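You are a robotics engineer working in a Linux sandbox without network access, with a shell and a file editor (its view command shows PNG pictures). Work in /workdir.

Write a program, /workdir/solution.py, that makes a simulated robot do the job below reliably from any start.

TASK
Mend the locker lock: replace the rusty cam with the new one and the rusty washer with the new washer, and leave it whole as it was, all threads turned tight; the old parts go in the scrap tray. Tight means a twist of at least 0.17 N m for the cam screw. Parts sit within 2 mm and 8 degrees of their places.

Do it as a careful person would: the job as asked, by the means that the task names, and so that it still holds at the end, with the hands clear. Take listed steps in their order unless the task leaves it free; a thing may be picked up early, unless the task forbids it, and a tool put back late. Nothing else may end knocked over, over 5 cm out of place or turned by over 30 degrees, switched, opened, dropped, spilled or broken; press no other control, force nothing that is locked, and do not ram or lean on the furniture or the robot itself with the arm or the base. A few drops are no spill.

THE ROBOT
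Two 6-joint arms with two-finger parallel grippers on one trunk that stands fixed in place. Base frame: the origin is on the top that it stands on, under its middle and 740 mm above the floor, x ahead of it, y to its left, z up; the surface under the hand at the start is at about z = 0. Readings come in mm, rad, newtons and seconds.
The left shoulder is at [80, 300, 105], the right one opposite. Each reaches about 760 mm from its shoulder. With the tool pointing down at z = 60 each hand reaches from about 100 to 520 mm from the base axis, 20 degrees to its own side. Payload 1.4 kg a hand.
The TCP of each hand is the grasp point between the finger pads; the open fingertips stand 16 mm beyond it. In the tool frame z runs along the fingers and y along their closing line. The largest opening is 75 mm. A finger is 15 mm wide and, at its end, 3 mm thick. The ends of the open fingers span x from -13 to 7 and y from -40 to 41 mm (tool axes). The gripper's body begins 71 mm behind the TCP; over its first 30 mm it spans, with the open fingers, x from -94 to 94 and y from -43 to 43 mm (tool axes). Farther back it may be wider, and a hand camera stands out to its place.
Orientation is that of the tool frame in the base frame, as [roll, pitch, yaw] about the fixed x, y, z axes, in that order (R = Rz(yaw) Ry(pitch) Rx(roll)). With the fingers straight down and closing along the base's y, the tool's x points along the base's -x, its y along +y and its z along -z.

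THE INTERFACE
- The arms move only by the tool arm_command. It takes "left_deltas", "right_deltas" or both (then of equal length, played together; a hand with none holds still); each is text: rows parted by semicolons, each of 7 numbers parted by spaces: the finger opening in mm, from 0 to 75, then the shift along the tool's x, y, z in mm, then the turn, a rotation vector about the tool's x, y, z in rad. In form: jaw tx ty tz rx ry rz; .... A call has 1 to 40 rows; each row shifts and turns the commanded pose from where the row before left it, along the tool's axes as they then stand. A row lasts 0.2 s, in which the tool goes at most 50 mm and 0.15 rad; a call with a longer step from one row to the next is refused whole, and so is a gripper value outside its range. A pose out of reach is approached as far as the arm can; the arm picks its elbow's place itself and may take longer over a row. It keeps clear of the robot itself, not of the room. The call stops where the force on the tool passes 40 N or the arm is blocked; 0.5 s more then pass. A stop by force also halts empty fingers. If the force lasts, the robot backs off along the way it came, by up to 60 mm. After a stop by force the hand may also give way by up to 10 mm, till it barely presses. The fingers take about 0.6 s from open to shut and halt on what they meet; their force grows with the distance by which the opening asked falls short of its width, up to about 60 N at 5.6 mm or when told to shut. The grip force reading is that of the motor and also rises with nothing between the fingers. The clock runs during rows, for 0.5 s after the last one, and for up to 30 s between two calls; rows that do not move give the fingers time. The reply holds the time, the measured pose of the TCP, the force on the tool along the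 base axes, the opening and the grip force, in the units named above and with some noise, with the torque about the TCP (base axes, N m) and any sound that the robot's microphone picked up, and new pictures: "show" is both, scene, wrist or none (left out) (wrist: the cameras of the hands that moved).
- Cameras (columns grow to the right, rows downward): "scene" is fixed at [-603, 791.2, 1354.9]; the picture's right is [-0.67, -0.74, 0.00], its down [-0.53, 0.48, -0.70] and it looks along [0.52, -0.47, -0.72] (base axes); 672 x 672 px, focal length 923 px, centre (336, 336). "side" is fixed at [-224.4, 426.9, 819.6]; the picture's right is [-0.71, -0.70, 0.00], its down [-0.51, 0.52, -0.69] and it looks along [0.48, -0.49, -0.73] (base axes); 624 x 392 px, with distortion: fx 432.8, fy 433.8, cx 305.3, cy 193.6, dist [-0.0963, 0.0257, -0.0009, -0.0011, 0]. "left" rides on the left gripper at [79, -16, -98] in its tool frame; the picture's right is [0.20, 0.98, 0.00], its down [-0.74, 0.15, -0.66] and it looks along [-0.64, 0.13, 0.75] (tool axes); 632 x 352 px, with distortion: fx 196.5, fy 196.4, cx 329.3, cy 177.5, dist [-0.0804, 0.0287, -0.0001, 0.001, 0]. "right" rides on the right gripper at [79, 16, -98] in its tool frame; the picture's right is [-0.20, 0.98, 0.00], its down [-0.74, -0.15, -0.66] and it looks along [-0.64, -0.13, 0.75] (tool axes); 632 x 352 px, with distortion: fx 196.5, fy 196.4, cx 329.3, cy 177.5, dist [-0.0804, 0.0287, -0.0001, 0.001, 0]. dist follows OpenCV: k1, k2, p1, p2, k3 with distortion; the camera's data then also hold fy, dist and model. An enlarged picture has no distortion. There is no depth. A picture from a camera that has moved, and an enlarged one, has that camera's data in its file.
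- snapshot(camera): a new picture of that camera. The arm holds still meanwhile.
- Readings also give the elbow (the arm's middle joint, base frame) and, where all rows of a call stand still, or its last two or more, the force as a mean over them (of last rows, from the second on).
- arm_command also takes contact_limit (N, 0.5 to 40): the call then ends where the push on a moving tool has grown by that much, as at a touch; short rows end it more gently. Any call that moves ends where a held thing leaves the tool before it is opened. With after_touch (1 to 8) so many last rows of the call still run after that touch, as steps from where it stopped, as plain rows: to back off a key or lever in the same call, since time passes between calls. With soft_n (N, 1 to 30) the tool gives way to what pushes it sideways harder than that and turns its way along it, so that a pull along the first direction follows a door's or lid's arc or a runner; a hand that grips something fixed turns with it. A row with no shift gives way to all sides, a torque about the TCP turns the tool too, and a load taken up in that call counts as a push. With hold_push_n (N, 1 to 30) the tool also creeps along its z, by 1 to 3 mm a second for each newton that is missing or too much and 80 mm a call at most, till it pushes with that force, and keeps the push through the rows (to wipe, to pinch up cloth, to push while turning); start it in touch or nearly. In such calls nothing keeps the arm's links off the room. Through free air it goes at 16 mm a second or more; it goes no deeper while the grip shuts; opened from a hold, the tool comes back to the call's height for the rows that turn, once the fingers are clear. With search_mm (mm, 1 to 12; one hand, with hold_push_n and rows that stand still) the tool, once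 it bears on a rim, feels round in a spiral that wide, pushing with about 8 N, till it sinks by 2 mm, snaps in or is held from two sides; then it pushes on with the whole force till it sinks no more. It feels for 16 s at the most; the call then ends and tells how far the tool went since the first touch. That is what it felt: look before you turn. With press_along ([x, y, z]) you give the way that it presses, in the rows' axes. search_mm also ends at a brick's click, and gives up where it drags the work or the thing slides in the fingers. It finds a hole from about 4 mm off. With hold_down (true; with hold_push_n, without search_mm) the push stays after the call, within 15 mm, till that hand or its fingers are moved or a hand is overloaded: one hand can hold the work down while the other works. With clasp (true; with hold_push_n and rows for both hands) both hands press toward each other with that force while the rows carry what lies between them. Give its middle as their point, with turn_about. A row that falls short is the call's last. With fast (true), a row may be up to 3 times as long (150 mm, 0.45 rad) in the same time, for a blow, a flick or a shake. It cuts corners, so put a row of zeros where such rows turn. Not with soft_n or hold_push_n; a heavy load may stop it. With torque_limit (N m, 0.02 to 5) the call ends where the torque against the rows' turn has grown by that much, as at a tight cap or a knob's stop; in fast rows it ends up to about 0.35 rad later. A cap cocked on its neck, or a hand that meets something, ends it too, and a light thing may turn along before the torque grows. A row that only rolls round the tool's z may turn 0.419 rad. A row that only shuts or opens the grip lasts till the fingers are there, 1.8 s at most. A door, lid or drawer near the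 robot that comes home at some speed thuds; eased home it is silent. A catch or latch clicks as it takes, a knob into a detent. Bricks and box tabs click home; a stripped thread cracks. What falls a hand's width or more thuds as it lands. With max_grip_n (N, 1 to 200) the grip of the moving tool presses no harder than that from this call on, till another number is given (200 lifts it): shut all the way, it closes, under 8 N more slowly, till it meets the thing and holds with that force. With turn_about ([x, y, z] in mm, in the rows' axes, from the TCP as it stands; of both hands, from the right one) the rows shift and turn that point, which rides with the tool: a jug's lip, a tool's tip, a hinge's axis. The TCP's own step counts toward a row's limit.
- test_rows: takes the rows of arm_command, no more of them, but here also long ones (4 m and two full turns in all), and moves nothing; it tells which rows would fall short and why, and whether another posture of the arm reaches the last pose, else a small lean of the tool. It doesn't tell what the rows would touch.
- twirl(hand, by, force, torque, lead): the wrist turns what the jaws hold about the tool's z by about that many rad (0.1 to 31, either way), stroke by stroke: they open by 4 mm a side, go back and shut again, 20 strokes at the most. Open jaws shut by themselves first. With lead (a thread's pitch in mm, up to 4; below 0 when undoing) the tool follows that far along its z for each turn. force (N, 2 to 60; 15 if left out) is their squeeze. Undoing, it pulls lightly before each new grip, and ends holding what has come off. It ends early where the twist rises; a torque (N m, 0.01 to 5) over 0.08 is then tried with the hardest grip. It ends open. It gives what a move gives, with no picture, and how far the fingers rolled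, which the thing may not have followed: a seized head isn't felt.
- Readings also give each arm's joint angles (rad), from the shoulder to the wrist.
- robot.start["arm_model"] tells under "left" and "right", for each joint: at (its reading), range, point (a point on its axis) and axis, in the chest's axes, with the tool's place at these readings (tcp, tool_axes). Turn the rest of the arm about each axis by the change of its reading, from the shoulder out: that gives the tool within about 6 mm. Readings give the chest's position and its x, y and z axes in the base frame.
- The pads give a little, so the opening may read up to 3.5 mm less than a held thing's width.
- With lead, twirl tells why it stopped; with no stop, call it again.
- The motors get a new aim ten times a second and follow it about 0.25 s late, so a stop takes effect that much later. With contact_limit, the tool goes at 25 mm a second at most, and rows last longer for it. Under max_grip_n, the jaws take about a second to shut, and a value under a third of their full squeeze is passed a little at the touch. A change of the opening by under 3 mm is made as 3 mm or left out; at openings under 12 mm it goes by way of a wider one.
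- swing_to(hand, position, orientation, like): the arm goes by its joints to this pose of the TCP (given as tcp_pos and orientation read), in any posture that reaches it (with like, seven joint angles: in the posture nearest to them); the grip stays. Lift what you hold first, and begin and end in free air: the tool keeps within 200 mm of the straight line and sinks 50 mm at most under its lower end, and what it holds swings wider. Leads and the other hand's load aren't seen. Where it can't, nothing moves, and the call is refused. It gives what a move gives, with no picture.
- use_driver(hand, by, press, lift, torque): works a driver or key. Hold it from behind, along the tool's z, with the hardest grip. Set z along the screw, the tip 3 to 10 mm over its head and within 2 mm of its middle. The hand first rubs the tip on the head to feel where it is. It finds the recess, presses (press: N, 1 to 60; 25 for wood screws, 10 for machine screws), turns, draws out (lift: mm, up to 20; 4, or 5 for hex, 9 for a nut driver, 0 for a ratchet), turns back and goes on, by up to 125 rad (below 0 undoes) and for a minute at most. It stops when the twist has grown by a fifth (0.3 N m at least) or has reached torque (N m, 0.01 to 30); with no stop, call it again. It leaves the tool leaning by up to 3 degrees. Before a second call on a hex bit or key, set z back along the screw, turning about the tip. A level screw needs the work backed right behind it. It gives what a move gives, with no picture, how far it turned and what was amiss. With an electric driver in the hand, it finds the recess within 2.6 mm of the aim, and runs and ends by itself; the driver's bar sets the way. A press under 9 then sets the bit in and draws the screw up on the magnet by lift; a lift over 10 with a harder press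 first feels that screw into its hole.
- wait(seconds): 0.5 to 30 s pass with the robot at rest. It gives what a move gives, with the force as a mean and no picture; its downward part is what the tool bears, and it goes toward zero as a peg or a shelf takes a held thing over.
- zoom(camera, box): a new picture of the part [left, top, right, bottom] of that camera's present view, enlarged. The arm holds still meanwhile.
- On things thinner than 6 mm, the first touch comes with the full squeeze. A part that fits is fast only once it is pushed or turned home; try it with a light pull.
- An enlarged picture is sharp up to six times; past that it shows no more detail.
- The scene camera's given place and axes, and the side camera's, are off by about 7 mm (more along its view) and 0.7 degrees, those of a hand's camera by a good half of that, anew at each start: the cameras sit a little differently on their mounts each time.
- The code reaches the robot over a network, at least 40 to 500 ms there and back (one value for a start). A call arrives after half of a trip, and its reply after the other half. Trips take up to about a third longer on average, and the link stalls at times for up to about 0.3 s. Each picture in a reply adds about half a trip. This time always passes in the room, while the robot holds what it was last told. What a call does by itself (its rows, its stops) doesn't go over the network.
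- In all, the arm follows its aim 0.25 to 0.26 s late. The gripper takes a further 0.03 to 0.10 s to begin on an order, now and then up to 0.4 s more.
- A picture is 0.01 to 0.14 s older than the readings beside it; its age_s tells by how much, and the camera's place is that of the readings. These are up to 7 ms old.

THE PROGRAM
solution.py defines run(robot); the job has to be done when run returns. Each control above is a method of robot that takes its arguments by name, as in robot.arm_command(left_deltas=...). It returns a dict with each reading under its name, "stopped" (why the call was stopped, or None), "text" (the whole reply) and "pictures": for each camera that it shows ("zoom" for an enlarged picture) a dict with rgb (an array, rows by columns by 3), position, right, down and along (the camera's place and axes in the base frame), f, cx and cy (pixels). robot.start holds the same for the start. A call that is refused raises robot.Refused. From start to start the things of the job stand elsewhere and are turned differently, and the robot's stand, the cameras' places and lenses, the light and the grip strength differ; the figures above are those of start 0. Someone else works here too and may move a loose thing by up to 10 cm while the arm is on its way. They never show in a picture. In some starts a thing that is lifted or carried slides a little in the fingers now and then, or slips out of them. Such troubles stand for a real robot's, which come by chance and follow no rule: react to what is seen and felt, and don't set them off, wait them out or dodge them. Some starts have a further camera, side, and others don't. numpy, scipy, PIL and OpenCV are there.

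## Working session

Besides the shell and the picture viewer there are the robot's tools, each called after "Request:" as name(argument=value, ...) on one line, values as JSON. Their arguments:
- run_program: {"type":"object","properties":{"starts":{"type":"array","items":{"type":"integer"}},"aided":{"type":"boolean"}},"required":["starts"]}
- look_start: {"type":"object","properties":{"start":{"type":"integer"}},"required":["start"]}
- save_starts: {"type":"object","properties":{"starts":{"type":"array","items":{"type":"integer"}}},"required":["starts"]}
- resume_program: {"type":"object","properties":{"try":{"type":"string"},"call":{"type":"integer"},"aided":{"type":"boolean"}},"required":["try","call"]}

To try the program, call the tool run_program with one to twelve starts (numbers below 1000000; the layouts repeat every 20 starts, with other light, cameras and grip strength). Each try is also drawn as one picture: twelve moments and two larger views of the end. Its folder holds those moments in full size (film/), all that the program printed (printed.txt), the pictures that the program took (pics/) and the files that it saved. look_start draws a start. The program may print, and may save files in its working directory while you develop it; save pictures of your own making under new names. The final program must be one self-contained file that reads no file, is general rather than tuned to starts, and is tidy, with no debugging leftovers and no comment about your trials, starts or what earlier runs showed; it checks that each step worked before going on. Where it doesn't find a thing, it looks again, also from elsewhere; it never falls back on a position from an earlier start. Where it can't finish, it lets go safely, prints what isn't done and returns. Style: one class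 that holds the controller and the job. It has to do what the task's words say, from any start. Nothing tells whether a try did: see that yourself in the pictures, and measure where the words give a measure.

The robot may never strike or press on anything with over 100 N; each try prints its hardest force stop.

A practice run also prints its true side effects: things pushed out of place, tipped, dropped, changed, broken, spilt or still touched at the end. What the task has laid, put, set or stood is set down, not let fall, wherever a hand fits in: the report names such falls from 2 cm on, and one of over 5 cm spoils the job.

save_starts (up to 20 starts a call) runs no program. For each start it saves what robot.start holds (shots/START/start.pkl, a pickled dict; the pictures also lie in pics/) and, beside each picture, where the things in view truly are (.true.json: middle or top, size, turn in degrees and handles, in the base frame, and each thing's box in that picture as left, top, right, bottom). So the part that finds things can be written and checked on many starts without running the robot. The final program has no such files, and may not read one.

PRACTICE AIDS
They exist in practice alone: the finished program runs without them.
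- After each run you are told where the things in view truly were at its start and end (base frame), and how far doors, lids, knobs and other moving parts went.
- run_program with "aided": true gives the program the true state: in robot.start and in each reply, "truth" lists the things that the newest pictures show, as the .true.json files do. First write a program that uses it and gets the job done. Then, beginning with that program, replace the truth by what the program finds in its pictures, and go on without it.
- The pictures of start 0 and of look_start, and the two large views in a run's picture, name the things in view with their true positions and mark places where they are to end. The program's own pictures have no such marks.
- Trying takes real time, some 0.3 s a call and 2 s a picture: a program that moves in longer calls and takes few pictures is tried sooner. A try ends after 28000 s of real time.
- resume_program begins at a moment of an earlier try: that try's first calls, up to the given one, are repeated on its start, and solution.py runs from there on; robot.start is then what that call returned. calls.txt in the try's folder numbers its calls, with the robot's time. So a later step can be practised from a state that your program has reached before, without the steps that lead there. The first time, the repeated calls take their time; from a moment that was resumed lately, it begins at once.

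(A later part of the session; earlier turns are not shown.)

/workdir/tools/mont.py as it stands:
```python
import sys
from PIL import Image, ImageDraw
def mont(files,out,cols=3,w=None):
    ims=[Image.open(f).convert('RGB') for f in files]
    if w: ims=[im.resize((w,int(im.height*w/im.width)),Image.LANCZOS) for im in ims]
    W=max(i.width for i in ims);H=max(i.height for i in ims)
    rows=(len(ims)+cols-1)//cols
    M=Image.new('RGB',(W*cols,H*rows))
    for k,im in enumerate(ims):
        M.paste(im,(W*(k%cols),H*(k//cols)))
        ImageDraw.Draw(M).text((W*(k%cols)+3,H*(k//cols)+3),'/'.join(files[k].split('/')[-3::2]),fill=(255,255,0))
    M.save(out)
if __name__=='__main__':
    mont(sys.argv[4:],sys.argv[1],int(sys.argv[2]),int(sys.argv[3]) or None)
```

```bash
cd /workdir; R=$(ls -d runs/* | tail -1); cat $R/printed.txt; ls $R/pics
```

```text
/workdir/runs/003_start0 ['.link', 'solution.py', 'printed.txt', 'pics'] True
 0.0 [ 400.3 -293.   122.5] [178.88  -0.29 179.56] [-0.9, 0.6, -0.2] [0.0, 0.0, 0.01] 75.1 [0.009, 0.447, 0.0, 1.288, 1.412, 1.55, 0.016] None
zero 0.8 [ 400.4 -292.7  122.5] [178.82  -0.29 179.56] [0.1, -0.2, -0.2] [0.02, 0.01, 0.01] 75.1 [0.009, 0.447, 0.0, 1.288, 1.412, 1.55, 0.016] None
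time_s: 0.8
left_tcp_pos: [397.2, 291.4, 115.4]
left_orientation: [-3.119, -0.005, -3.138]
left_wrist_force: [0.2, 0.9, 0.0]
left_mean force: [0.14, -0.01, -0.12]
left_ft_torque: [0.01, 0.01, -0.02]
left_gripper_width: 75.1
left_grasp_force: 0.1
left_joint angles: [0.012, 0.431, 0.0, 1.337, 1.377, 1.548, 0.016]
left_elbow: [190.0, 297.9, 344.8]
right_tcp_pos: [400.4, -292.7, 122.5]
right_orientation: [3.121, -0.005, 3.134]
right_wrist_force: [0.1, -0.2, -0.2]
right_mean force: [-0.2, 0.15, 0.02]
right_ft_torque: [0.02, 0.01, 0.01]
right_gripper_width: 75.1
right_grasp_force: 0.0
right_joint angles: [0.009, 0.447, 0.0, 1.288, 1.412, 1.55, 0.016]
right_elbow: [193.9, -299.0, 343.2]
right joints allow a turn about the tool's z of: [2.094, -2.094]
chest position: [-0.1, -0.1, 105.0]
chest axes: [[1.0, 0.0, 0.0], [0.0, 1.0, 0.0], [0.0, 0.0, 1.0]]
zero 1.6 [ 400.4 -292.7  122.5] [178.82  -0.29 179.56] [-0.5, 0.9, 0.1] [-0.01, 0.02, 0.0] 75.1 [0.009, 0.447, 0.0, 1.288, 1.412, 1.55, 0.016] None
{'stopped': None, 'text': 'every row is in reach', 'every row is in reach': '', 'truth': [{'name': 'new washer', 'centre': [183.0, 151.0, 2.0], 'size': [32.0, 32.0, 3.0], 'yaw': -78.0, 'tilt': 0, 'foot_top_z': [0.0, 3.0]}, {'name': 'new cam', 'centre': [188.0, 63.0, 18.0], 'size': [45.0, 24.0, 3.0], 'yaw': -114.0, 'tilt': 0, 'foot_top_z': [16.0, 19.0]}, {'name': 'cam screw', 'centre': [300.0, -90.0, 57.0], 'size': [15.0, 15.0, 15.0], 'yaw': -90.0, 'tilt': 0, 'foot_top_z': [50.0, 65.0]}, {'name': 'rusty cam', 'centre': [300.0, -79.0, 58.0], 'size': [45.0, 24.0, 3.0], 'yaw': -90.0, 'tilt': 0, 'foot_top_z': [57.0, 60.0]}, {'name': 'rusty washer', 'centre': [300.0, -90.0, 55.0], 'size': [32.0, 32.0, 3.0], 'yaw': -90.0, 'tilt': 0, 'foot_top_z': [54.0, 57.0]}, {'name': 'scrap tray', 'top': [270.0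, 260.0, 4.0], 'size': [120.0, 100.0], 'yaw': -98.0}, {'name': 'red scrap tray', 'centre': [270.0, 260.0, 15.0], 'size': [130.0, 110.0, 30.0], 'yaw': -98.0, 'tilt': 0, 'foot_top_z': [0.0, 30.0]}, {'name': 'leaflet', 'centre': [602.0, -145.0, 133.0], 'size': [420.0, 193.0, 265.0], 'yaw': -87.0, 'tilt': 0, 'foot_top_z': [0.0, 265.0]}, {'name': 'cross screwdriver', 'centre': [338.0, 6.0, 15.0], 'size': [204.0, 34.0, 31.0], 'yaw': -78.0, 'tilt': 0, 'foot_top_z': [0.0, 31.0], 'handles': [[326.0, 61.0, 15.0]]}, {'name': 'spares board', 'centre': [197.0, 21.0, 10.0], 'size': [140.0, 100.0, 20.0], 'yaw': -114.0, 'tilt': 0, 'foot_top_z': [0.0, 20.0]}], 'pictures': {}}
go 5.0 [292.8 -93.4 115.3] [178.02  -0.63 -91.5 ] [-1.4, -0.2, -1.4] [-0.05, 0.01, -0.01] 75.1 [0.81, 0.3, 0.0, 1.518, 1.354, 1.553, -0.733] None
fix 5.8 [298.4 -92.8 118.4] [179.22  -0.69 -89.73] [-0.9, -0.1, -0.8] [-0.03, 0.08, -0.04] 75.1 [0.812, 0.3, 0.0, 1.506, 1.353, 1.569, -0.766] None
fix 6.6 [300.1 -91.7 119.2] [179.62  -0.4  -89.38] [-1.0, -0.9, -1.4] [0.0, 0.05, -0.01] 75.1 [0.812, 0.3, 0.0, 1.503, 1.347, 1.571, -0.77] None
fix 7.3 [302.1 -88.4 118.7] [-179.68    0.29  -89.38] [0.8, -0.3, -1.2] [-0.01, 0.04, 0.0] 75.1 [0.813, 0.3, 0.0, 1.503, 1.332, 1.571, -0.768] None
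fix 8.1 [302.  -87.9 118.8] [-179.68    0.4   -89.61] [0.6, -0.2, -0.7] [0.05, 0.05, 0.0] 75.1 [0.815, 0.298, 0.0, 1.503, 1.33, 1.571, -0.763] None
fix 8.9 [301.9 -88.  118.9] [-179.68    0.4   -89.78] [1.3, -0.3, -0.9] [0.01, 0.01, 0.06] 75.1 [0.813, 0.298, 0.0, 1.503, 1.332, 1.571, -0.761] None
step [1.0, 0, 0] 9.6 [301.9 -88.  119. ] [-179.62    0.4   -89.78] [1.3, 0.4, -0.4] [0.03, 0.04, 0.02] 75.1 [0.813, 0.298, 0.0, 1.503, 1.332, 1.571, -0.761] None
step [1.0, 0, 0] 10.4 [302.  -88.1 119.1] [-179.62    0.4   -89.78] [0.8, 0.9, -1.4] [0.02, 0.03, 0.08] 75.1 [0.813, 0.298, 0.0, 1.503, 1.332, 1.571, -0.761] None
step [1.0, 0, 0] 11.2 [302.1 -88.1 119.2] [-179.62    0.4   -89.78] [1.3, 0.5, -0.5] [0.06, 0.03, 0.05] 75.1 [0.813, 0.298, 0.0, 1.503, 1.332, 1.571, -0.761] None
step [1.0, 0, 0] 11.9 [302.5 -88.5 120.1] [-179.51    0.52  -89.9 ] [2.0, 0.8, 0.0] [0.04, 0.03, 0.01] 75.1 [0.812, 0.297, 0.0, 1.503, 1.332, 1.571, -0.761] None
step [1.0, 0, 0] 12.7 [302.5 -88.5 120.3] [-179.51    0.52  -89.9 ] [1.9, 1.4, -0.5] [0.03, 0.04, -0.01] 75.1 [0.812, 0.295, 0.0, 1.503, 1.332, 1.571, -0.761] None
step [1.0, 0, 0] 13.5 [302.5 -88.9 121.4] [-179.28    0.69  -89.9 ] [2.5, 1.9, 0.5] [0.01, 0.02, 0.0] 75.1 [0.812, 0.291, 0.0, 1.503, 1.33, 1.571, -0.761] None
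step [1.0, 0, 0] 14.2 [303.  -89.4 122.6] [-179.11    0.92  -90.01] [1.6, 1.4, 0.4] [0.02, 0.05, 0.0] 75.1 [0.81, 0.286, 0.0, 1.503, 1.33, 1.571, -0.761] None
step [1.0, 0, 0] 15.0 [302.7 -89.3 123.9] [-178.99    1.03  -90.01] [3.1, 2.0, 0.8] [0.03, 0.0, 0.0] 75.1 [0.81, 0.283, 0.0, 1.503, 1.33, 1.571, -0.761] None
step [-1.0, 0, 0] 15.8 [302.7 -89.4 123.9] [-178.99    1.03  -90.01] [1.7, 3.3, 1.5] [0.04, 0.07, 0.03] 75.1 [0.81, 0.283, 0.0, 1.504, 1.33, 1.571, -0.761] None
step [-1.0, 0, 0] 16.6 [302.3 -89.  123.9] [-178.99    1.03  -89.9 ] [1.7, 1.3, 0.0] [0.01, 0.01, 0.04] 75.1 [0.812, 0.283, 0.0, 1.504, 1.33, 1.571, -0.761] None
step [-1.0, 0, 0] 17.4 [302.1 -88.6 124. ] [-178.99    1.03  -89.9 ] [1.7, 1.3, -0.4] [-0.04, 0.01, 0.04] 75.1 [0.812, 0.283, 0.0, 1.504, 1.33, 1.571, -0.761] None
step [-1.0, 0, 0] 18.1 [302.  -88.5 124. ] [-178.99    1.03  -89.9 ] [1.1, -0.1, -0.4] [0.05, 0.02, 0.03] 75.1 [0.813, 0.283, 0.0, 1.503, 1.332, 1.571, -0.761] None
step [-1.0, 0, 0] 18.9 [301.9 -88.4 124.1] [-178.99    1.03  -89.9 ] [0.4, 0.6, -0.3] [0.01, 0.05, 0.02] 75.1 [0.813, 0.283, 0.0, 1.503, 1.332, 1.573, -0.759] None
step [-1.0, 0, 0] 19.7 [301.6 -88.2 124.1] [-178.99    1.03  -89.9 ] [1.2, -0.1, -0.9] [0.0, 0.02, 0.02] 75.1 [0.813, 0.283, 0.0, 1.503, 1.332, 1.573, -0.757] None
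step [-1.0, 0, 0] 20.4 [301.5 -88.1 124.2] [-178.99    1.03  -90.01] [-0.4, -0.6, -0.4] [0.01, -0.02, 0.0] 75.1 [0.815, 0.283, 0.0, 1.503, 1.332, 1.573, -0.756] None
step [-1.0, 0, 0] 21.2 [301.2 -87.7 124.2] [-178.99    1.03  -90.07] [-1.5, -1.6, -1.2] [0.01, 0.0, 0.05] 75.1 [0.815, 0.283, 0.0, 1.503, 1.332, 1.573, -0.754] None
step [0, 1.0, 0] 21.9 [300.9 -87.8 124.3] [-178.88    1.03  -90.07] [-0.6, -1.1, -1.2] [0.0, 0.04, 0.03] 75.1 [0.817, 0.283, 0.0, 1.503, 1.332, 1.573, -0.752] None
step [0, 1.0, 0] 22.7 [300.8 -87.7 124.4] [-178.88    1.09  -90.07] [0.2, -1.2, -1.4] [0.06, 0.03, -0.01] 75.1 [0.817, 0.281, 0.0, 1.503, 1.332, 1.573, -0.75] None
step [0, 1.0, 0] 23.5 [299.5 -86.3 124.3] [-178.88    1.09  -90.07] [0.4, 0.2, 0.4] [0.02, 0.05, 0.03] 75.1 [0.822, 0.281, 0.0, 1.503, 1.332, 1.573, -0.747] None
step [0, 1.0, 0] 24.2 [299.  -85.9 124.4] [-178.88    1.09  -90.07] [0.5, 1.0, -1.7] [0.06, 0.03, 0.02] 75.1 [0.824, 0.281, 0.0, 1.503, 1.33, 1.573, -0.745] None
step [0, 1.0, 0] 25.0 [298.5 -85.4 124.6] [-178.88    1.09  -90.07] [-0.1, 0.7, 0.4] [0.02, 0.06, -0.01] 75.1 [0.826, 0.281, 0.0, 1.503, 1.33, 1.573, -0.742] None
step [0, 1.0, 0] 25.8 [297.9 -84.8 124.7] [-178.88    1.09  -90.07] [1.0, 1.0, 0.1] [0.05, 0.01, 0.02] 75.1 [0.829, 0.281, 0.0, 1.503, 1.33, 1.573, -0.74] None
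step [0, 1.0, 0] 26.6 [297.  -84.2 124.7] [-178.88    1.09  -90.07] [1.8, 1.5, 1.1] [0.0, 0.0, 0.02] 75.1 [0.831, 0.279, 0.0, 1.503, 1.33, 1.573, -0.737] None
step [0, 1.0, 0] 27.3 [296.4 -83.6 124.6] [-178.88    1.09  -90.07] [1.4, 2.3, 1.1] [0.03, 0.04, 0.04] 75.1 [0.834, 0.279, 0.0, 1.504, 1.33, 1.573, -0.735] None
step [0, -1.0, 0] 28.1 [296.4 -83.6 124.6] [-178.88    1.09  -90.07] [1.6, 0.9, 0.1] [0.0, 0.03, 0.0] 75.1 [0.834, 0.279, 0.0, 1.504, 1.33, 1.573, -0.735] None
step [0, -1.0, 0] 28.9 [296.4 -83.6 124.6] [-178.88    1.09  -90.07] [1.7, 2.1, -0.1] [0.04, 0.01, 0.02] 75.1 [0.834, 0.279, 0.0, 1.504, 1.33, 1.573, -0.735] None
step [0, -1.0, 0] 29.6 [296.7 -83.8 124.6] [-178.88    1.09  -90.18] [0.6, 0.2, -0.9] [0.02, 0.04, -0.03] 75.1 [0.833, 0.279, 0.0, 1.503, 1.33, 1.573, -0.735] None
step [0, -1.0, 0] 30.4 [296.7 -83.8 124.7] [-178.88    1.09  -90.18] [0.9, -0.2, -0.1] [0.03, 0.06, 0.0] 75.1 [0.833, 0.279, 0.0, 1.503, 1.33, 1.573, -0.735] None
step [0, -1.0, 0] 31.2 [297.3 -84.4 124.7] [-178.88    1.09  -90.3 ] [-0.2, 0.8, 0.0] [0.07, 0.01, -0.01] 75.1 [0.831, 0.281, 0.0, 1.503, 1.332, 1.573, -0.735] None
step [0, -1.0, 0] 31.9 [297.6 -84.6 124.7] [-178.88    1.09  -90.3 ] [0.2, -0.2, 0.2] [0.02, 0.01, -0.02] 75.1 [0.829, 0.281, 0.0, 1.503, 1.33, 1.573, -0.735] None
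step [0, -1.0, 0] 32.7 [297.9 -84.8 124.6] [-178.88    1.09  -90.41] [-0.4, 0.1, -0.6] [0.0, 0.05, 0.0] 75.1 [0.829, 0.281, 0.0, 1.503, 1.332, 1.573, -0.735] None
step [0, -1.0, 0] 33.6 [298.  -84.9 124.7] [-178.82    1.09  -90.41] [-0.4, -0.2, -1.8] [0.04, 0.03, -0.03] 75.1 [0.829, 0.281, 0.0, 1.501, 1.332, 1.573, -0.735] None
step [0, 0, 1.0] 34.4 [298.  -84.8 124.7] [-178.82    1.09  -90.41] [-0.8, -1.1, -0.4] [-0.02, 0.02, 0.02] 75.1 [0.829, 0.281, 0.0, 1.501, 1.332, 1.573, -0.735] None
step [0, 0, 1.0] 35.1 [298.1 -84.8 124.7] [-178.82    1.09  -90.41] [-0.1, 0.0, 0.1] [0.05, 0.0, 0.03] 75.1 [0.829, 0.281, 0.0, 1.501, 1.33, 1.573, -0.735] None
step [0, 0, 1.0] 35.9 [298.2 -84.8 124.7] [-178.82    1.09  -90.41] [-0.5, -0.8, -0.4] [0.02, 0.05, 0.05] 75.1 [0.829, 0.281, 0.0, 1.501, 1.33, 1.573, -0.735] None
step [0, 0, 1.0] 36.7 [298.2 -84.8 124.7] [-178.82    1.09  -90.41] [-0.7, 0.4, -0.2] [-0.01, 0.06, 0.03] 75.1 [0.829, 0.281, 0.0, 1.501, 1.33, 1.573, -0.735] None
step [0, 0, 1.0] 37.4 [298.3 -84.8 124.7] [-178.82    1.2   -90.41] [0.4, 0.3, 1.1] [0.01, 0.07, -0.05] 75.1 [0.827, 0.281, 0.0, 1.501, 1.33, 1.573, -0.735] None
step [0, 0, 1.0] 38.2 [298.3 -84.8 124.6] [-178.82    1.09  -90.41] [0.1, 1.2, 1.5] [-0.02, 0.08, -0.03] 75.1 [0.827, 0.281, 0.0, 1.503, 1.33, 1.573, -0.735] None
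step [0, 0, 1.0] 39.0 [298.4 -84.8 124.6] [-178.82    1.2   -90.41] [0.5, 0.5, 0.9] [-0.02, 0.08, -0.01] 75.1 [0.827, 0.281, 0.0, 1.503, 1.33, 1.573, -0.735] None
step [0, 0, 1.0] 39.7 [299.1 -84.  124.3] [-178.59    1.32  -90.41] [0.9, 1.2, 0.6] [-0.04, 0.04, -0.01] 75.1 [0.827, 0.281, 0.0, 1.503, 1.325, 1.573, -0.735] None
step [0, 0, -1.0] 40.5 [299.2 -83.9 124.3] [-178.59    1.32  -90.41] [1.1, 0.2, 1.7] [-0.01, 0.08, -0.03] 75.1 [0.827, 0.281, 0.0, 1.503, 1.325, 1.573, -0.735] None
step [0, 0, -1.0] 41.3 [299.2 -84.  124.2] [-178.59    1.32  -90.41] [-0.2, 1.1, 0.1] [0.0, 0.04, 0.02] 75.1 [0.827, 0.281, 0.0, 1.503, 1.325, 1.573, -0.735] None
step [0, 0, -1.0] 42.0 [299.3 -84.  124.3] [-178.59    1.32  -90.41] [0.1, 1.1, 0.5] [0.02, 0.0, -0.01] 75.1 [0.827, 0.281, 0.0, 1.503, 1.325, 1.573, -0.735] None
step [0, 0, -1.0] 42.8 [299.3 -84.1 124.3] [-178.59    1.32  -90.41] [-0.2, 1.4, -0.6] [0.02, 0.01, 0.02] 75.1 [0.827, 0.281, 0.0, 1.503, 1.325, 1.573, -0.735] None
step [0, 0, -1.0] 43.6 [299.3 -84.1 124.3] [-178.59    1.32  -90.41] [-0.9, -0.3, 0.4] [-0.01, 0.06, -0.01] 75.1 [0.827, 0.281, 0.0, 1.503, 1.325, 1.573, -0.737] None
step [0, 0, -1.0] 44.3 [299.4 -84.1 124.3] [-178.59    1.32  -90.41] [0.4, -0.7, 0.1] [0.03, 0.03, -0.03] 75.1 [0.827, 0.281, 0.0, 1.503, 1.325, 1.573, -0.737] None
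step [0, 0, -1.0] 45.1 [299.4 -84.2 124.4] [-178.59    1.32  -90.47] [-1.0, -0.6, -0.6] [0.03, 0.03, -0.03] 75.1 [0.827, 0.281, 0.0, 1.503, 1.325, 1.573, -0.737] None
step [0, 0, -1.0] 45.9 [299.5 -84.3 124.5] [-178.59    1.32  -90.47] [-0.8, 0.0, -1.4] [0.04, -0.02, -0.03] 75.1 [0.827, 0.281, 0.0, 1.501, 1.326, 1.573, -0.737] None
wait 48.4 [299.6 -84.3 125. ] [-178.59    1.32  -90.47] [-2.3, -1.9, -1.8] [0.03, -0.02, 0.01] 75.1 [0.826, 0.281, 0.0, 1.501, 1.326, 1.574, -0.737] None
jaw 75 49.2 [299.7 -84.3 125. ] [-178.59    1.38  -90.47] [-1.0, -0.8, -1.4] [0.06, 0.03, -0.01] 75.1 [0.826, 0.281, 0.0, 1.501, 1.326, 1.574, -0.737] None
jaw 40 50.3 [299.8 -84.3 125.1] [-178.48    1.38  -90.47] [-1.0, 0.0, -1.0] [0.07, 0.05, 0.03] 40.0 [0.826, 0.281, 0.0, 1.501, 1.326, 1.574, -0.737] None
jaw 20 51.5 [299.9 -84.3 125.2] [-178.48    1.38  -90.47] [-0.1, -0.3, -0.6] [0.03, -0.01, -0.02] 20.0 [0.826, 0.281, 0.0, 1.499, 1.326, 1.574, -0.737] None
jaw 0 52.6 [299.9 -84.3 125.2] [-178.48    1.38  -90.47] [-1.3, -0.4, -0.6] [0.01, 0.02, 0.02] 0.0 [0.826, 0.281, 0.0, 1.499, 1.326, 1.574, -0.737] None
taken
000_left.json
000_left.png
000_right.json
000_right.png
000_scene.json
000_scene.png
000_side.json
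000_side.png
004_right.json
004_right.png
069_zoom.json
069_zoom.png
071_zoom.json
071_zoom.png
073_zoom.json
073_zoom.png
075_zoom.json
075_zoom.png
076_zoom.json
076_zoom.png
077_right.json
077_right.png
078_scene.json
078_scene.png
```

```bash
cd /workdir; P=runs/003_start0/pics; python3 tools/mont.py pics/m.png 2 0 $P/004_right.png $P/069_zoom.png $P/071_zoom.png $P/073_zoom.png $P/075_zoom.png $P/076_zoom.png; cat $P/076_zoom.json $P/075_zoom.json
```

```text
{"position": [280.0, -165.5, 220.1], "right": [-0.977, 0.2119, -0.0214], "down": [0.1415, 0.7208, 0.6785], "along": [0.1592, 0.6599, -0.7343], "f": 1168.2, "cx": 314.9, "cy": 347.1, "age_s": 0.028}{"position": [280.0, -165.5, 220.1], "right": [-0.977, 0.2119, -0.0214], "down": [0.1415, 0.7208, 0.6785], "along": [0.1592, 0.6599, -0.7343], "f": 604.3, "cx": 314.2, "cy": 213.7, "age_s": 0.037}
```

View /workdir/pics/m.png

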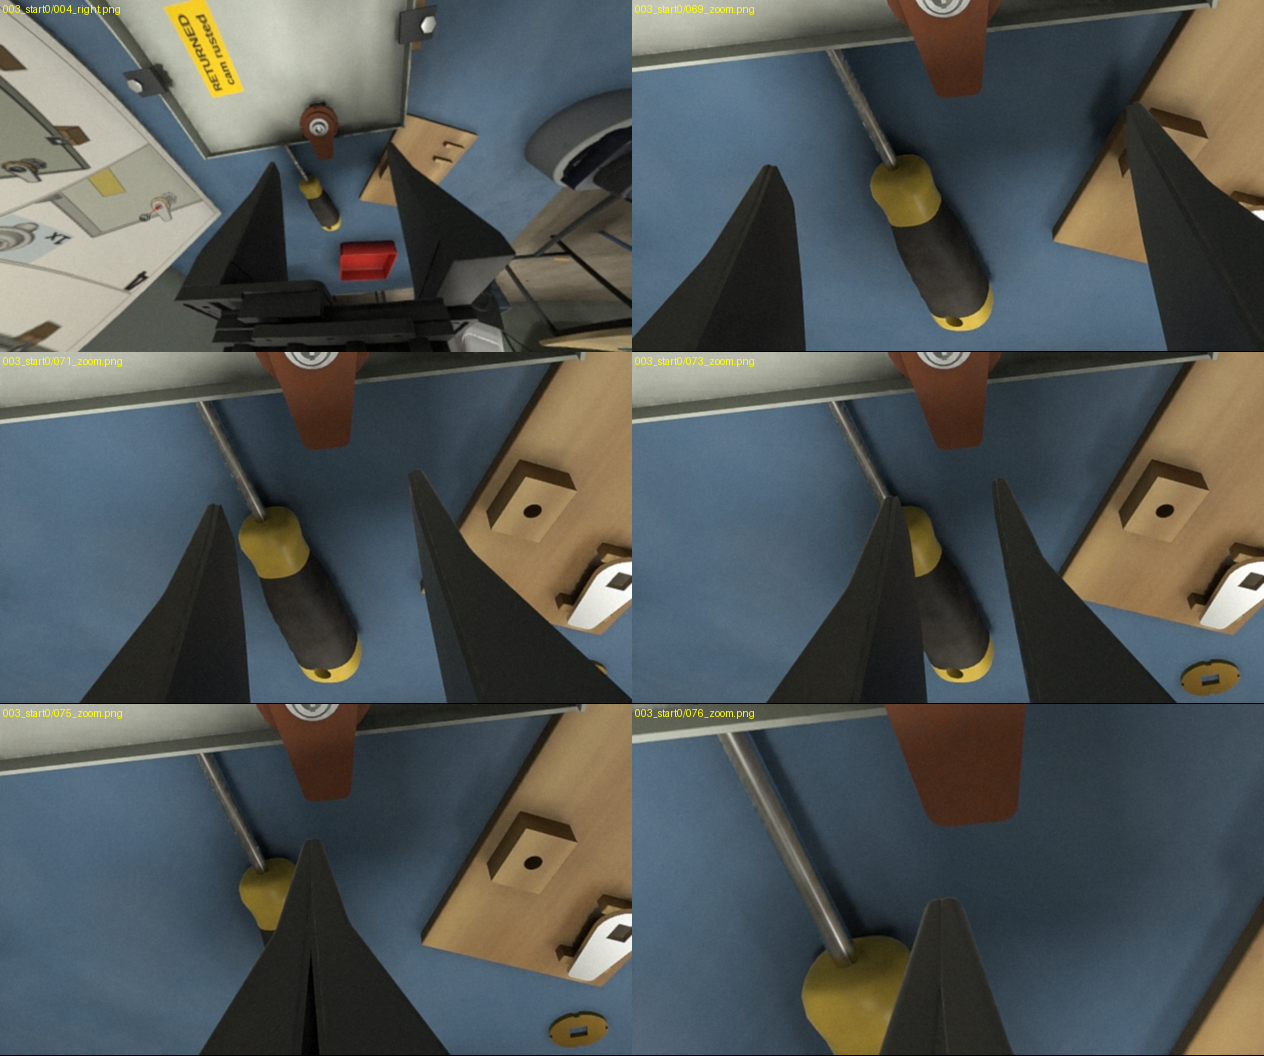

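```bash
cd /workdir; cat > tools/util.py <<'EOF'
import json, numpy as np, cv2
from PIL import Image
np.set_printoptions(precision=2,suppress=True,linewidth=200)
def load(path):
    path=path.replace('.png','').replace('.json','')
    d=json.load(open(path+'.json'))
    for k in ('position','right','down','along','dist'):
        if k in d: d[k]=np.array(d[k],float)
    d['rgb']=np.array(Image.open(path+'.png').convert('RGB'))
    return d
def proj(p,X):
    d=np.asarray(X,float)-p['position']
    z=d@p['along']
    return np.stack([p['cx']+p['f']*(d@p['right'])/z, p['cy']+p['f']*(d@p['down'])/z],-1)
def rectify(p,c,yaw,half,res,grid=5):
    n=int(2*half*res)
    g=(np.arange(n)+.5)/res-half
    a,b=np.meshgrid(g,-g)
    cs,sn=np.cos(np.radians(yaw)),np.sin(np.radians(yaw))
    X=np.stack([c[0]+cs*a-sn*b,c[1]+sn*a+cs*b,np.full_like(a,c[2])],-1)
    uv=(proj(p,X)-.5).astype(np.float32)
    im=cv2.remap(p['rgb'],uv[...,0],uv[...,1],cv2.INTER_CUBIC)
    if grid:
      for k in np.arange(-half,half+1,grid):
        for l in np.arange(-half,half+1,grid):
            cv2.circle(im,(int((k+half)*res),int((l+half)*res)),1,(0,255,0),-1)
    return im
def save(im,f): Image.fromarray(im).save(f)
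EOF
python3 - <<'EOF'
import sys; sys.path.insert(0,'tools')
from util import *
P='runs/002_start0/pics/'
a=rectify(load(P+'004_zoom'),[183,151,3],-78,30,11)
b=rectify(load(P+'003_zoom'),[188,63,19],-114,30,11)
c=rectify(load(P+'002_zoom'),[300,-85,60],-90,30,11)
d=rectify(load(P+'003_zoom'),[197,21,8],-114,82.5,4,grid=0)
save(np.vstack([np.hstack([a,b]),np.hstack([c,d])]),'pics/m.png')
EOF
```

```text
(no output)
```

View /workdir/pics/m.png

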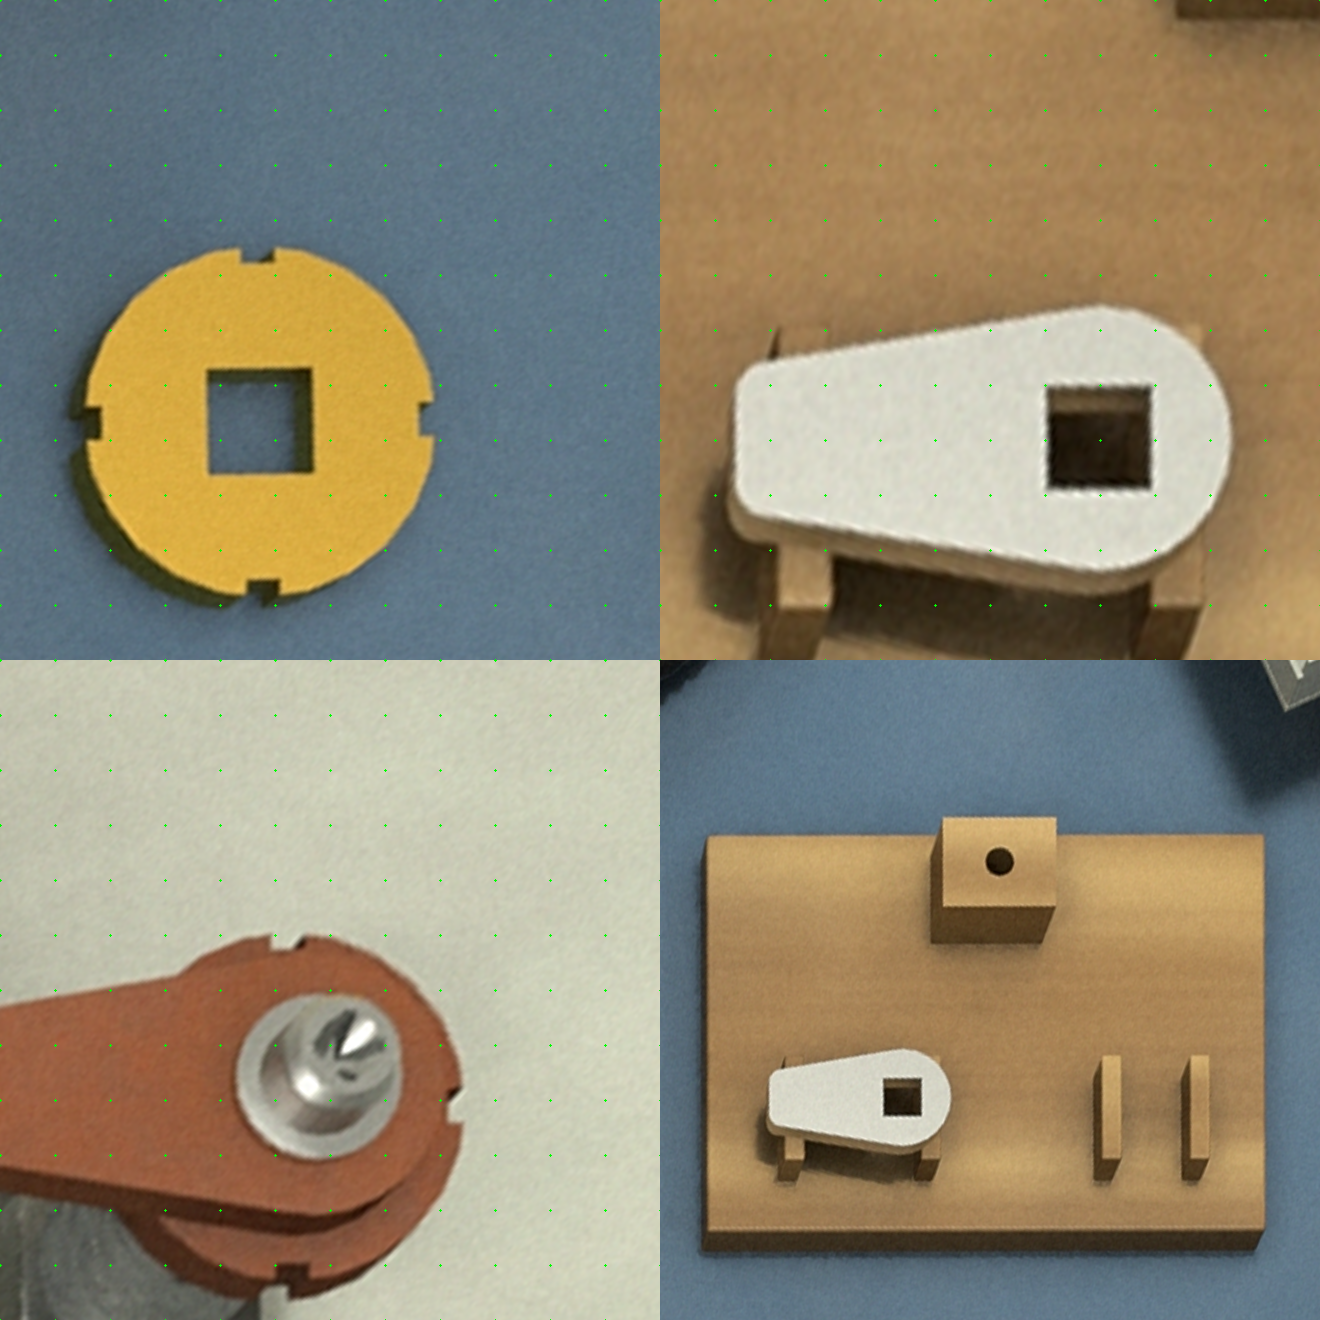

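```bash
cd /workdir; cat > tools/kin.py <<'EOF'
import numpy as np, cv2
from scipy.spatial.transform import Rotation as Rot
def rot(v): return cv2.Rodrigues(np.asarray(v,float).reshape(3,1))[0]
def rotvec(R): return Rot.from_matrix(R).as_rotvec()
def frame(R=np.eye(3),p=(0,0,0)):
    T=np.eye(4);T[:3,:3]=R;T[:3,3]=p;return T
def inv(T): return frame(T[:3,:3].T,-T[:3,:3].T@T[:3,3])
def shift(x=0,y=0,z=0): return frame(p=(x,y,z))
def spin(x=0,y=0,z=0): return frame(rot(np.radians([x,y,z])))
def down(p,yaw,lean=0): return shift(*p)@spin(z=yaw)@spin(y=-lean)@np.diag([-1.,1,-1,1])
J=[0,1,3,4,5,6]
class Kin:
    def __init__(s,m):
        s.q0=np.array(m['at'])[J]; s.lim=np.array(m['range'])[J]
        s.pt=np.array(m['point'])[J]+[0,0,105]; s.ax=np.array(m['axis'])[J]; s.ax/=np.linalg.norm(s.ax,axis=1)[:,None]
        s.T0=frame(Rot.from_matrix(np.array(m['tool_axes']).T).as_matrix(),np.array(m['tcp'])+[0,0,105])
    def fk(s,q,jac=False):
        T=np.eye(4);A=[];P=[]
        for a,p,d in zip(s.ax,s.pt,q-s.q0):
            A.append(T[:3,:3]@a);P.append(T[:3,:3]@p+T[:3,3])
            R=rot(a*d);T=T@frame(R,p-R@p)
        T=T@s.T0
        if not jac: return T
        A=np.array(A);P=np.array(P)
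        return T,np.vstack([np.cross(A,T[:3,3]-P).T,A.T])
    def ik(s,T,q):
        q=np.array(q,float);W=np.array([1,1,1,200,200,200.])
        for i in range(60):
            F,Jm=s.fk(q,True)
            e=np.r_[T[:3,3]-F[:3,3],rotvec(T[:3,:3]@F[:3,:3].T)]*W
            if np.abs(e).max()<1e-3: break
            Jw=Jm*W[:,None]
            d=np.linalg.solve(Jw.T@Jw+np.eye(6)*(1+np.linalg.norm(e)),Jw.T@e)
            q+=d*min(1,.3/np.abs(d).max())
        return q,np.abs(e).max()
def pose(r,h): return frame(Rot.from_euler('xyz',r[h+'_orientation']).as_matrix(),r[h+'_tcp_pos'])
EOF
python3 - <<'EOF'
import sys,pickle; sys.path.insert(0,'tools')
from util import *; from kin import *
np.set_printoptions(precision=4)
for s in (0,2,5):
  st=pickle.load(open(f'shots/{s}/start.pkl','rb'))
  for h in ('left','right'):
    K=Kin(st['arm_model'][h])
    print(K.fk(np.array([0,0.4,1.4,1.3416,1.5708,0]))[:3].ravel())
st=pickle.load(open(f'shots/0/start.pkl','rb'))
K=Kin(st['arm_model']['right'])
for p,o,q in [([292.8,-93.4,115.3],[178.02,-.63,-91.5],[0.81, 0.3, 1.518, 1.354, 1.553, -0.733]),([299.9,-84.3,125.2],[-178.48,1.38,-90.47],[0.826, 0.281, 1.499, 1.326, 1.574, -0.737])]:
    T=frame(Rot.from_euler('xyz',o,degrees=True).as_matrix(),p)
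    print(K.fk(np.array(q))[:3,3],p,K.ik(T,q),q)
import time;t=time.time()
for i in range(100):K.ik(T,K.q0)
print(time.time()-t)
KL=Kin(st['arm_model']['left'])
for lock in ([300,-40],[300,-90],[300,-140],[300,-190],[250,-140]):
  for yaw in (-90,-60,0,30):
    out=[]
    for lean in (0,10,20,30):
        q,e=KL.ik(down([*lock,75],yaw,lean),KL.q0)
        ok=e<.1 and (q>KL.lim[:,0]).all() and (q<KL.lim[:,1]).all()
        out.append(np.round(q[2],2) if ok else None)
    print(lock,yaw,out)
EOF
```

```text
[ -1.      -0.0001  -0.0001 391.0258  -0.0001   1.      -0.     300.0329   0.0001  -0.      -1.     110.6267]
[  -1.       -0.0001   -0.      390.9942   -0.0001    1.        0.0001 -299.964     0.        0.0001   -1.      110.627 ]
[ -1.       0.0002  -0.0001 390.9976   0.0002   1.       0.0001 299.9973   0.0001   0.0001  -1.     110.6968]
[  -1.        0.0001   -0.      391.0429    0.0001    1.        0.     -299.9908    0.        0.       -1.      110.6518]
[ -1.      -0.       0.     391.0659  -0.       1.      -0.     300.0235  -0.      -0.      -1.     110.6187]
[  -1.       -0.0001   -0.0001  391.0507   -0.0001    1.       -0.     -299.9769    0.0001   -0.       -1.      110.6218]
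[293.0689 -93.5379 115.7458] [292.8, -93.4, 115.3] (array([ 0.8108,  0.3003,  1.5195,  1.3531,  1.5526, -0.7338]), np.float64(0.0004073381235514262)) [0.81, 0.3, 1.518, 1.354, 1.553, -0.733]
[299.9069 -84.1527 125.2468] [299.9, -84.3, 125.2] (array([ 0.8258,  0.2805,  1.4998,  1.3255,  1.5744, -0.7364]), np.float64(3.2850037200660154e-05)) [0.826, 0.281, 1.499, 1.326, 1.574, -0.737]
0.3058443069458008
[300, -40] -90 [np.float64(0.98), np.float64(1.25), np.float64(1.48), np.float64(1.68)]
[300, -40] -60 [np.float64(0.91), np.float64(1.25), np.float64(1.53), np.float64(1.77)]
[300, -40] 0 [np.float64(1.07), np.float64(1.25), np.float64(1.41), np.float64(1.56)]
[300, -40] 30 [np.float64(1.23), np.float64(1.26), np.float64(1.27), np.float64(1.28)]
[300, -90] -90 [None, np.float64(0.9), np.float64(1.22), np.float64(1.48)]
[300, -90] -60 [None, np.float64(0.89), np.float64(1.27), np.float64(1.56)]
[300, -90] 0 [None, np.float64(0.9), np.float64(1.11), np.float64(1.28)]
[300, -90] 30 [np.float64(0.89), np.float64(0.9), np.float64(0.9), np.float64(0.89)]
[300, -140] -90 [None, None, np.float64(0.84), np.float64(1.21)]
[300, -140] -60 [None, None, np.float64(0.9), np.float64(1.29)]
[300, -140] 0 [None, None, np.float64(0.57), np.float64(0.87)]
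[300, -140] 30 [None, None, None, None]
[300, -190] -90 [None, None, None, np.float64(0.81)]
[300, -190] -60 [None, None, None, np.float64(0.92)]
[300, -190] 0 [None, None, None, None]
[300, -190] 30 [None, None, None, None]
[250, -140] -90 [None, np.float64(0.6), np.float64(1.08), np.float64(1.39)]
[250, -140] -60 [None, np.float64(0.59), np.float64(1.1), np.float64(1.43)]
[250, -140] 0 [None, np.float64(0.61), np.float64(0.85), np.float64(1.01)]
[250, -140] 30 [np.float64(0.7), None, None, None]
```

```bash
cd /workdir; cat > solution.py <<'EOF'
import sys,pickle; sys.path.insert(0,'/workdir/tools')
from util import *; from kin import *
def run(robot):
    log=[]
    for h,T1 in (('right',down([300,-90,130],90)),('left',down([250,60,100],-60))):
        K=Kin(robot.start['arm_model'][h])
        S=dict(T=pose(robot.start,h)); S['q']=K.ik(S['T'],K.q0)[0]
        def go(qs,tag,**kw):
            rows=[]
            for q in qs:
                T=K.fk(q);D=inv(S['T'])@T
                rows.append([75,*D[:3,3],*rotvec(D[:3,:3])]);S['T']=T;S['q']=q
            r=robot.arm_command(**{h+'_deltas':';'.join(' '.join(f'{v:.6f}' for v in r) for r in rows)},**kw)
            rec(r,tag)
        def rec(r,tag):
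            q=K.ik(pose(r,h),S['q'])[0]
            F=r.get(h+'_mean force',r[h+'_wrist_force'])
            log.append(dict(h=h,tag=tag,t=r['time_s'],qc=S['q'].copy(),q=q,F=F,M=r[h+'_ft_torque'],J=K.fk(q,True)[1]))
        q1=K.ik(T1,S['q'])[0]
        go(np.linspace(S['q'],q1,16)[1:],'go')
        for i in range(3): rec(robot.wait(seconds=3),'wait')
        sg=np.array([1,1,1,-1,1,1.])
        for d in list(np.arange(1,9))+list(np.arange(7,-9,-1))+list(np.arange(-7,1)):
            go([q1+sg*d*.006],'step')
        for k in range(4):
            a=np.linspace(.035,.004,20)
            go([q1+sg*x*(-1)**(i+k) for i,x in enumerate(a)]+[q1],'dither')
        for k in range(2):
            a=np.linspace(.03,.004,18)
            go([q1+sg*x*(-1)**(i+k) for i,x in enumerate(a) for _ in range(2)]+[q1],'dither2')
        for k in range(4):
            go([q1+sg*.05*(-1)**k]*2+list(q1+sg*x*(-1)**k for x in np.linspace(.04,0,5)),'ramp')
        for i in range(3): rec(robot.wait(seconds=10),'wait')
        go(np.linspace(S['q'],K.q0,16)[1:],'back')
    pickle.dump(log,open('log.pkl','wb'))
EOF
```

```text
(no output)
```

Request:
run_program(starts=[0])

```text
start 0: the program ran to its end; ended at 235 s after 100 calls; force stops 0; side effects: none; picture: runs/004_start0/film.png
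truly, at the start (base frame, mm): new washer middle [183.0, 151.0, 2.0], turned -78.0 degrees; new cam middle [188.0, 63.0, 18.0], turned -114.0 degrees; cam screw middle [300.0, -90.0, 57.0], turned -90.0 degrees; rusty cam middle [300.0, -79.0, 58.0], turned -90.0 degrees; rusty washer middle [300.0, -90.0, 55.0], turned -90.0 degrees; scrap tray top [270.0, 260.0, 4.0], turned -98.0 degrees; red scrap tray middle [270.0, 260.0, 15.0], turned -98.0 degrees; leaflet middle [602.0, -145.0, 133.0], turned -87.0 degrees; cross screwdriver middle [338.0, 6.0, 15.0], turned -78.0 degrees; spares board middle [197.0, 21.0, 10.0], turned -114.0 degrees
truly, at the end (base frame, mm): new washer middle [183.0, 151.0, 2.0], turned -78.0 degrees; new cam middle [188.0, 63.0, 18.0], turned -114.0 degrees; cam screw middle [300.0, -90.0, 57.0], turned -90.0 degrees; rusty cam middle [300.0, -79.0, 58.0], turned -90.0 degrees; rusty washer middle [300.0, -90.0, 55.0], turned -90.0 degrees; scrap tray top [270.0, 260.0, 4.0], turned -98.0 degrees; red scrap tray middle [270.0, 260.0, 15.0], turned -98.0 degrees; leaflet middle [602.0, -145.0, 133.0], turned -87.0 degrees; cross screwdriver middle [338.0, 6.0, 15.0], turned -78.0 degrees; spares board middle [197.0, 21.0, 10.0], turned -114.0 degrees
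```

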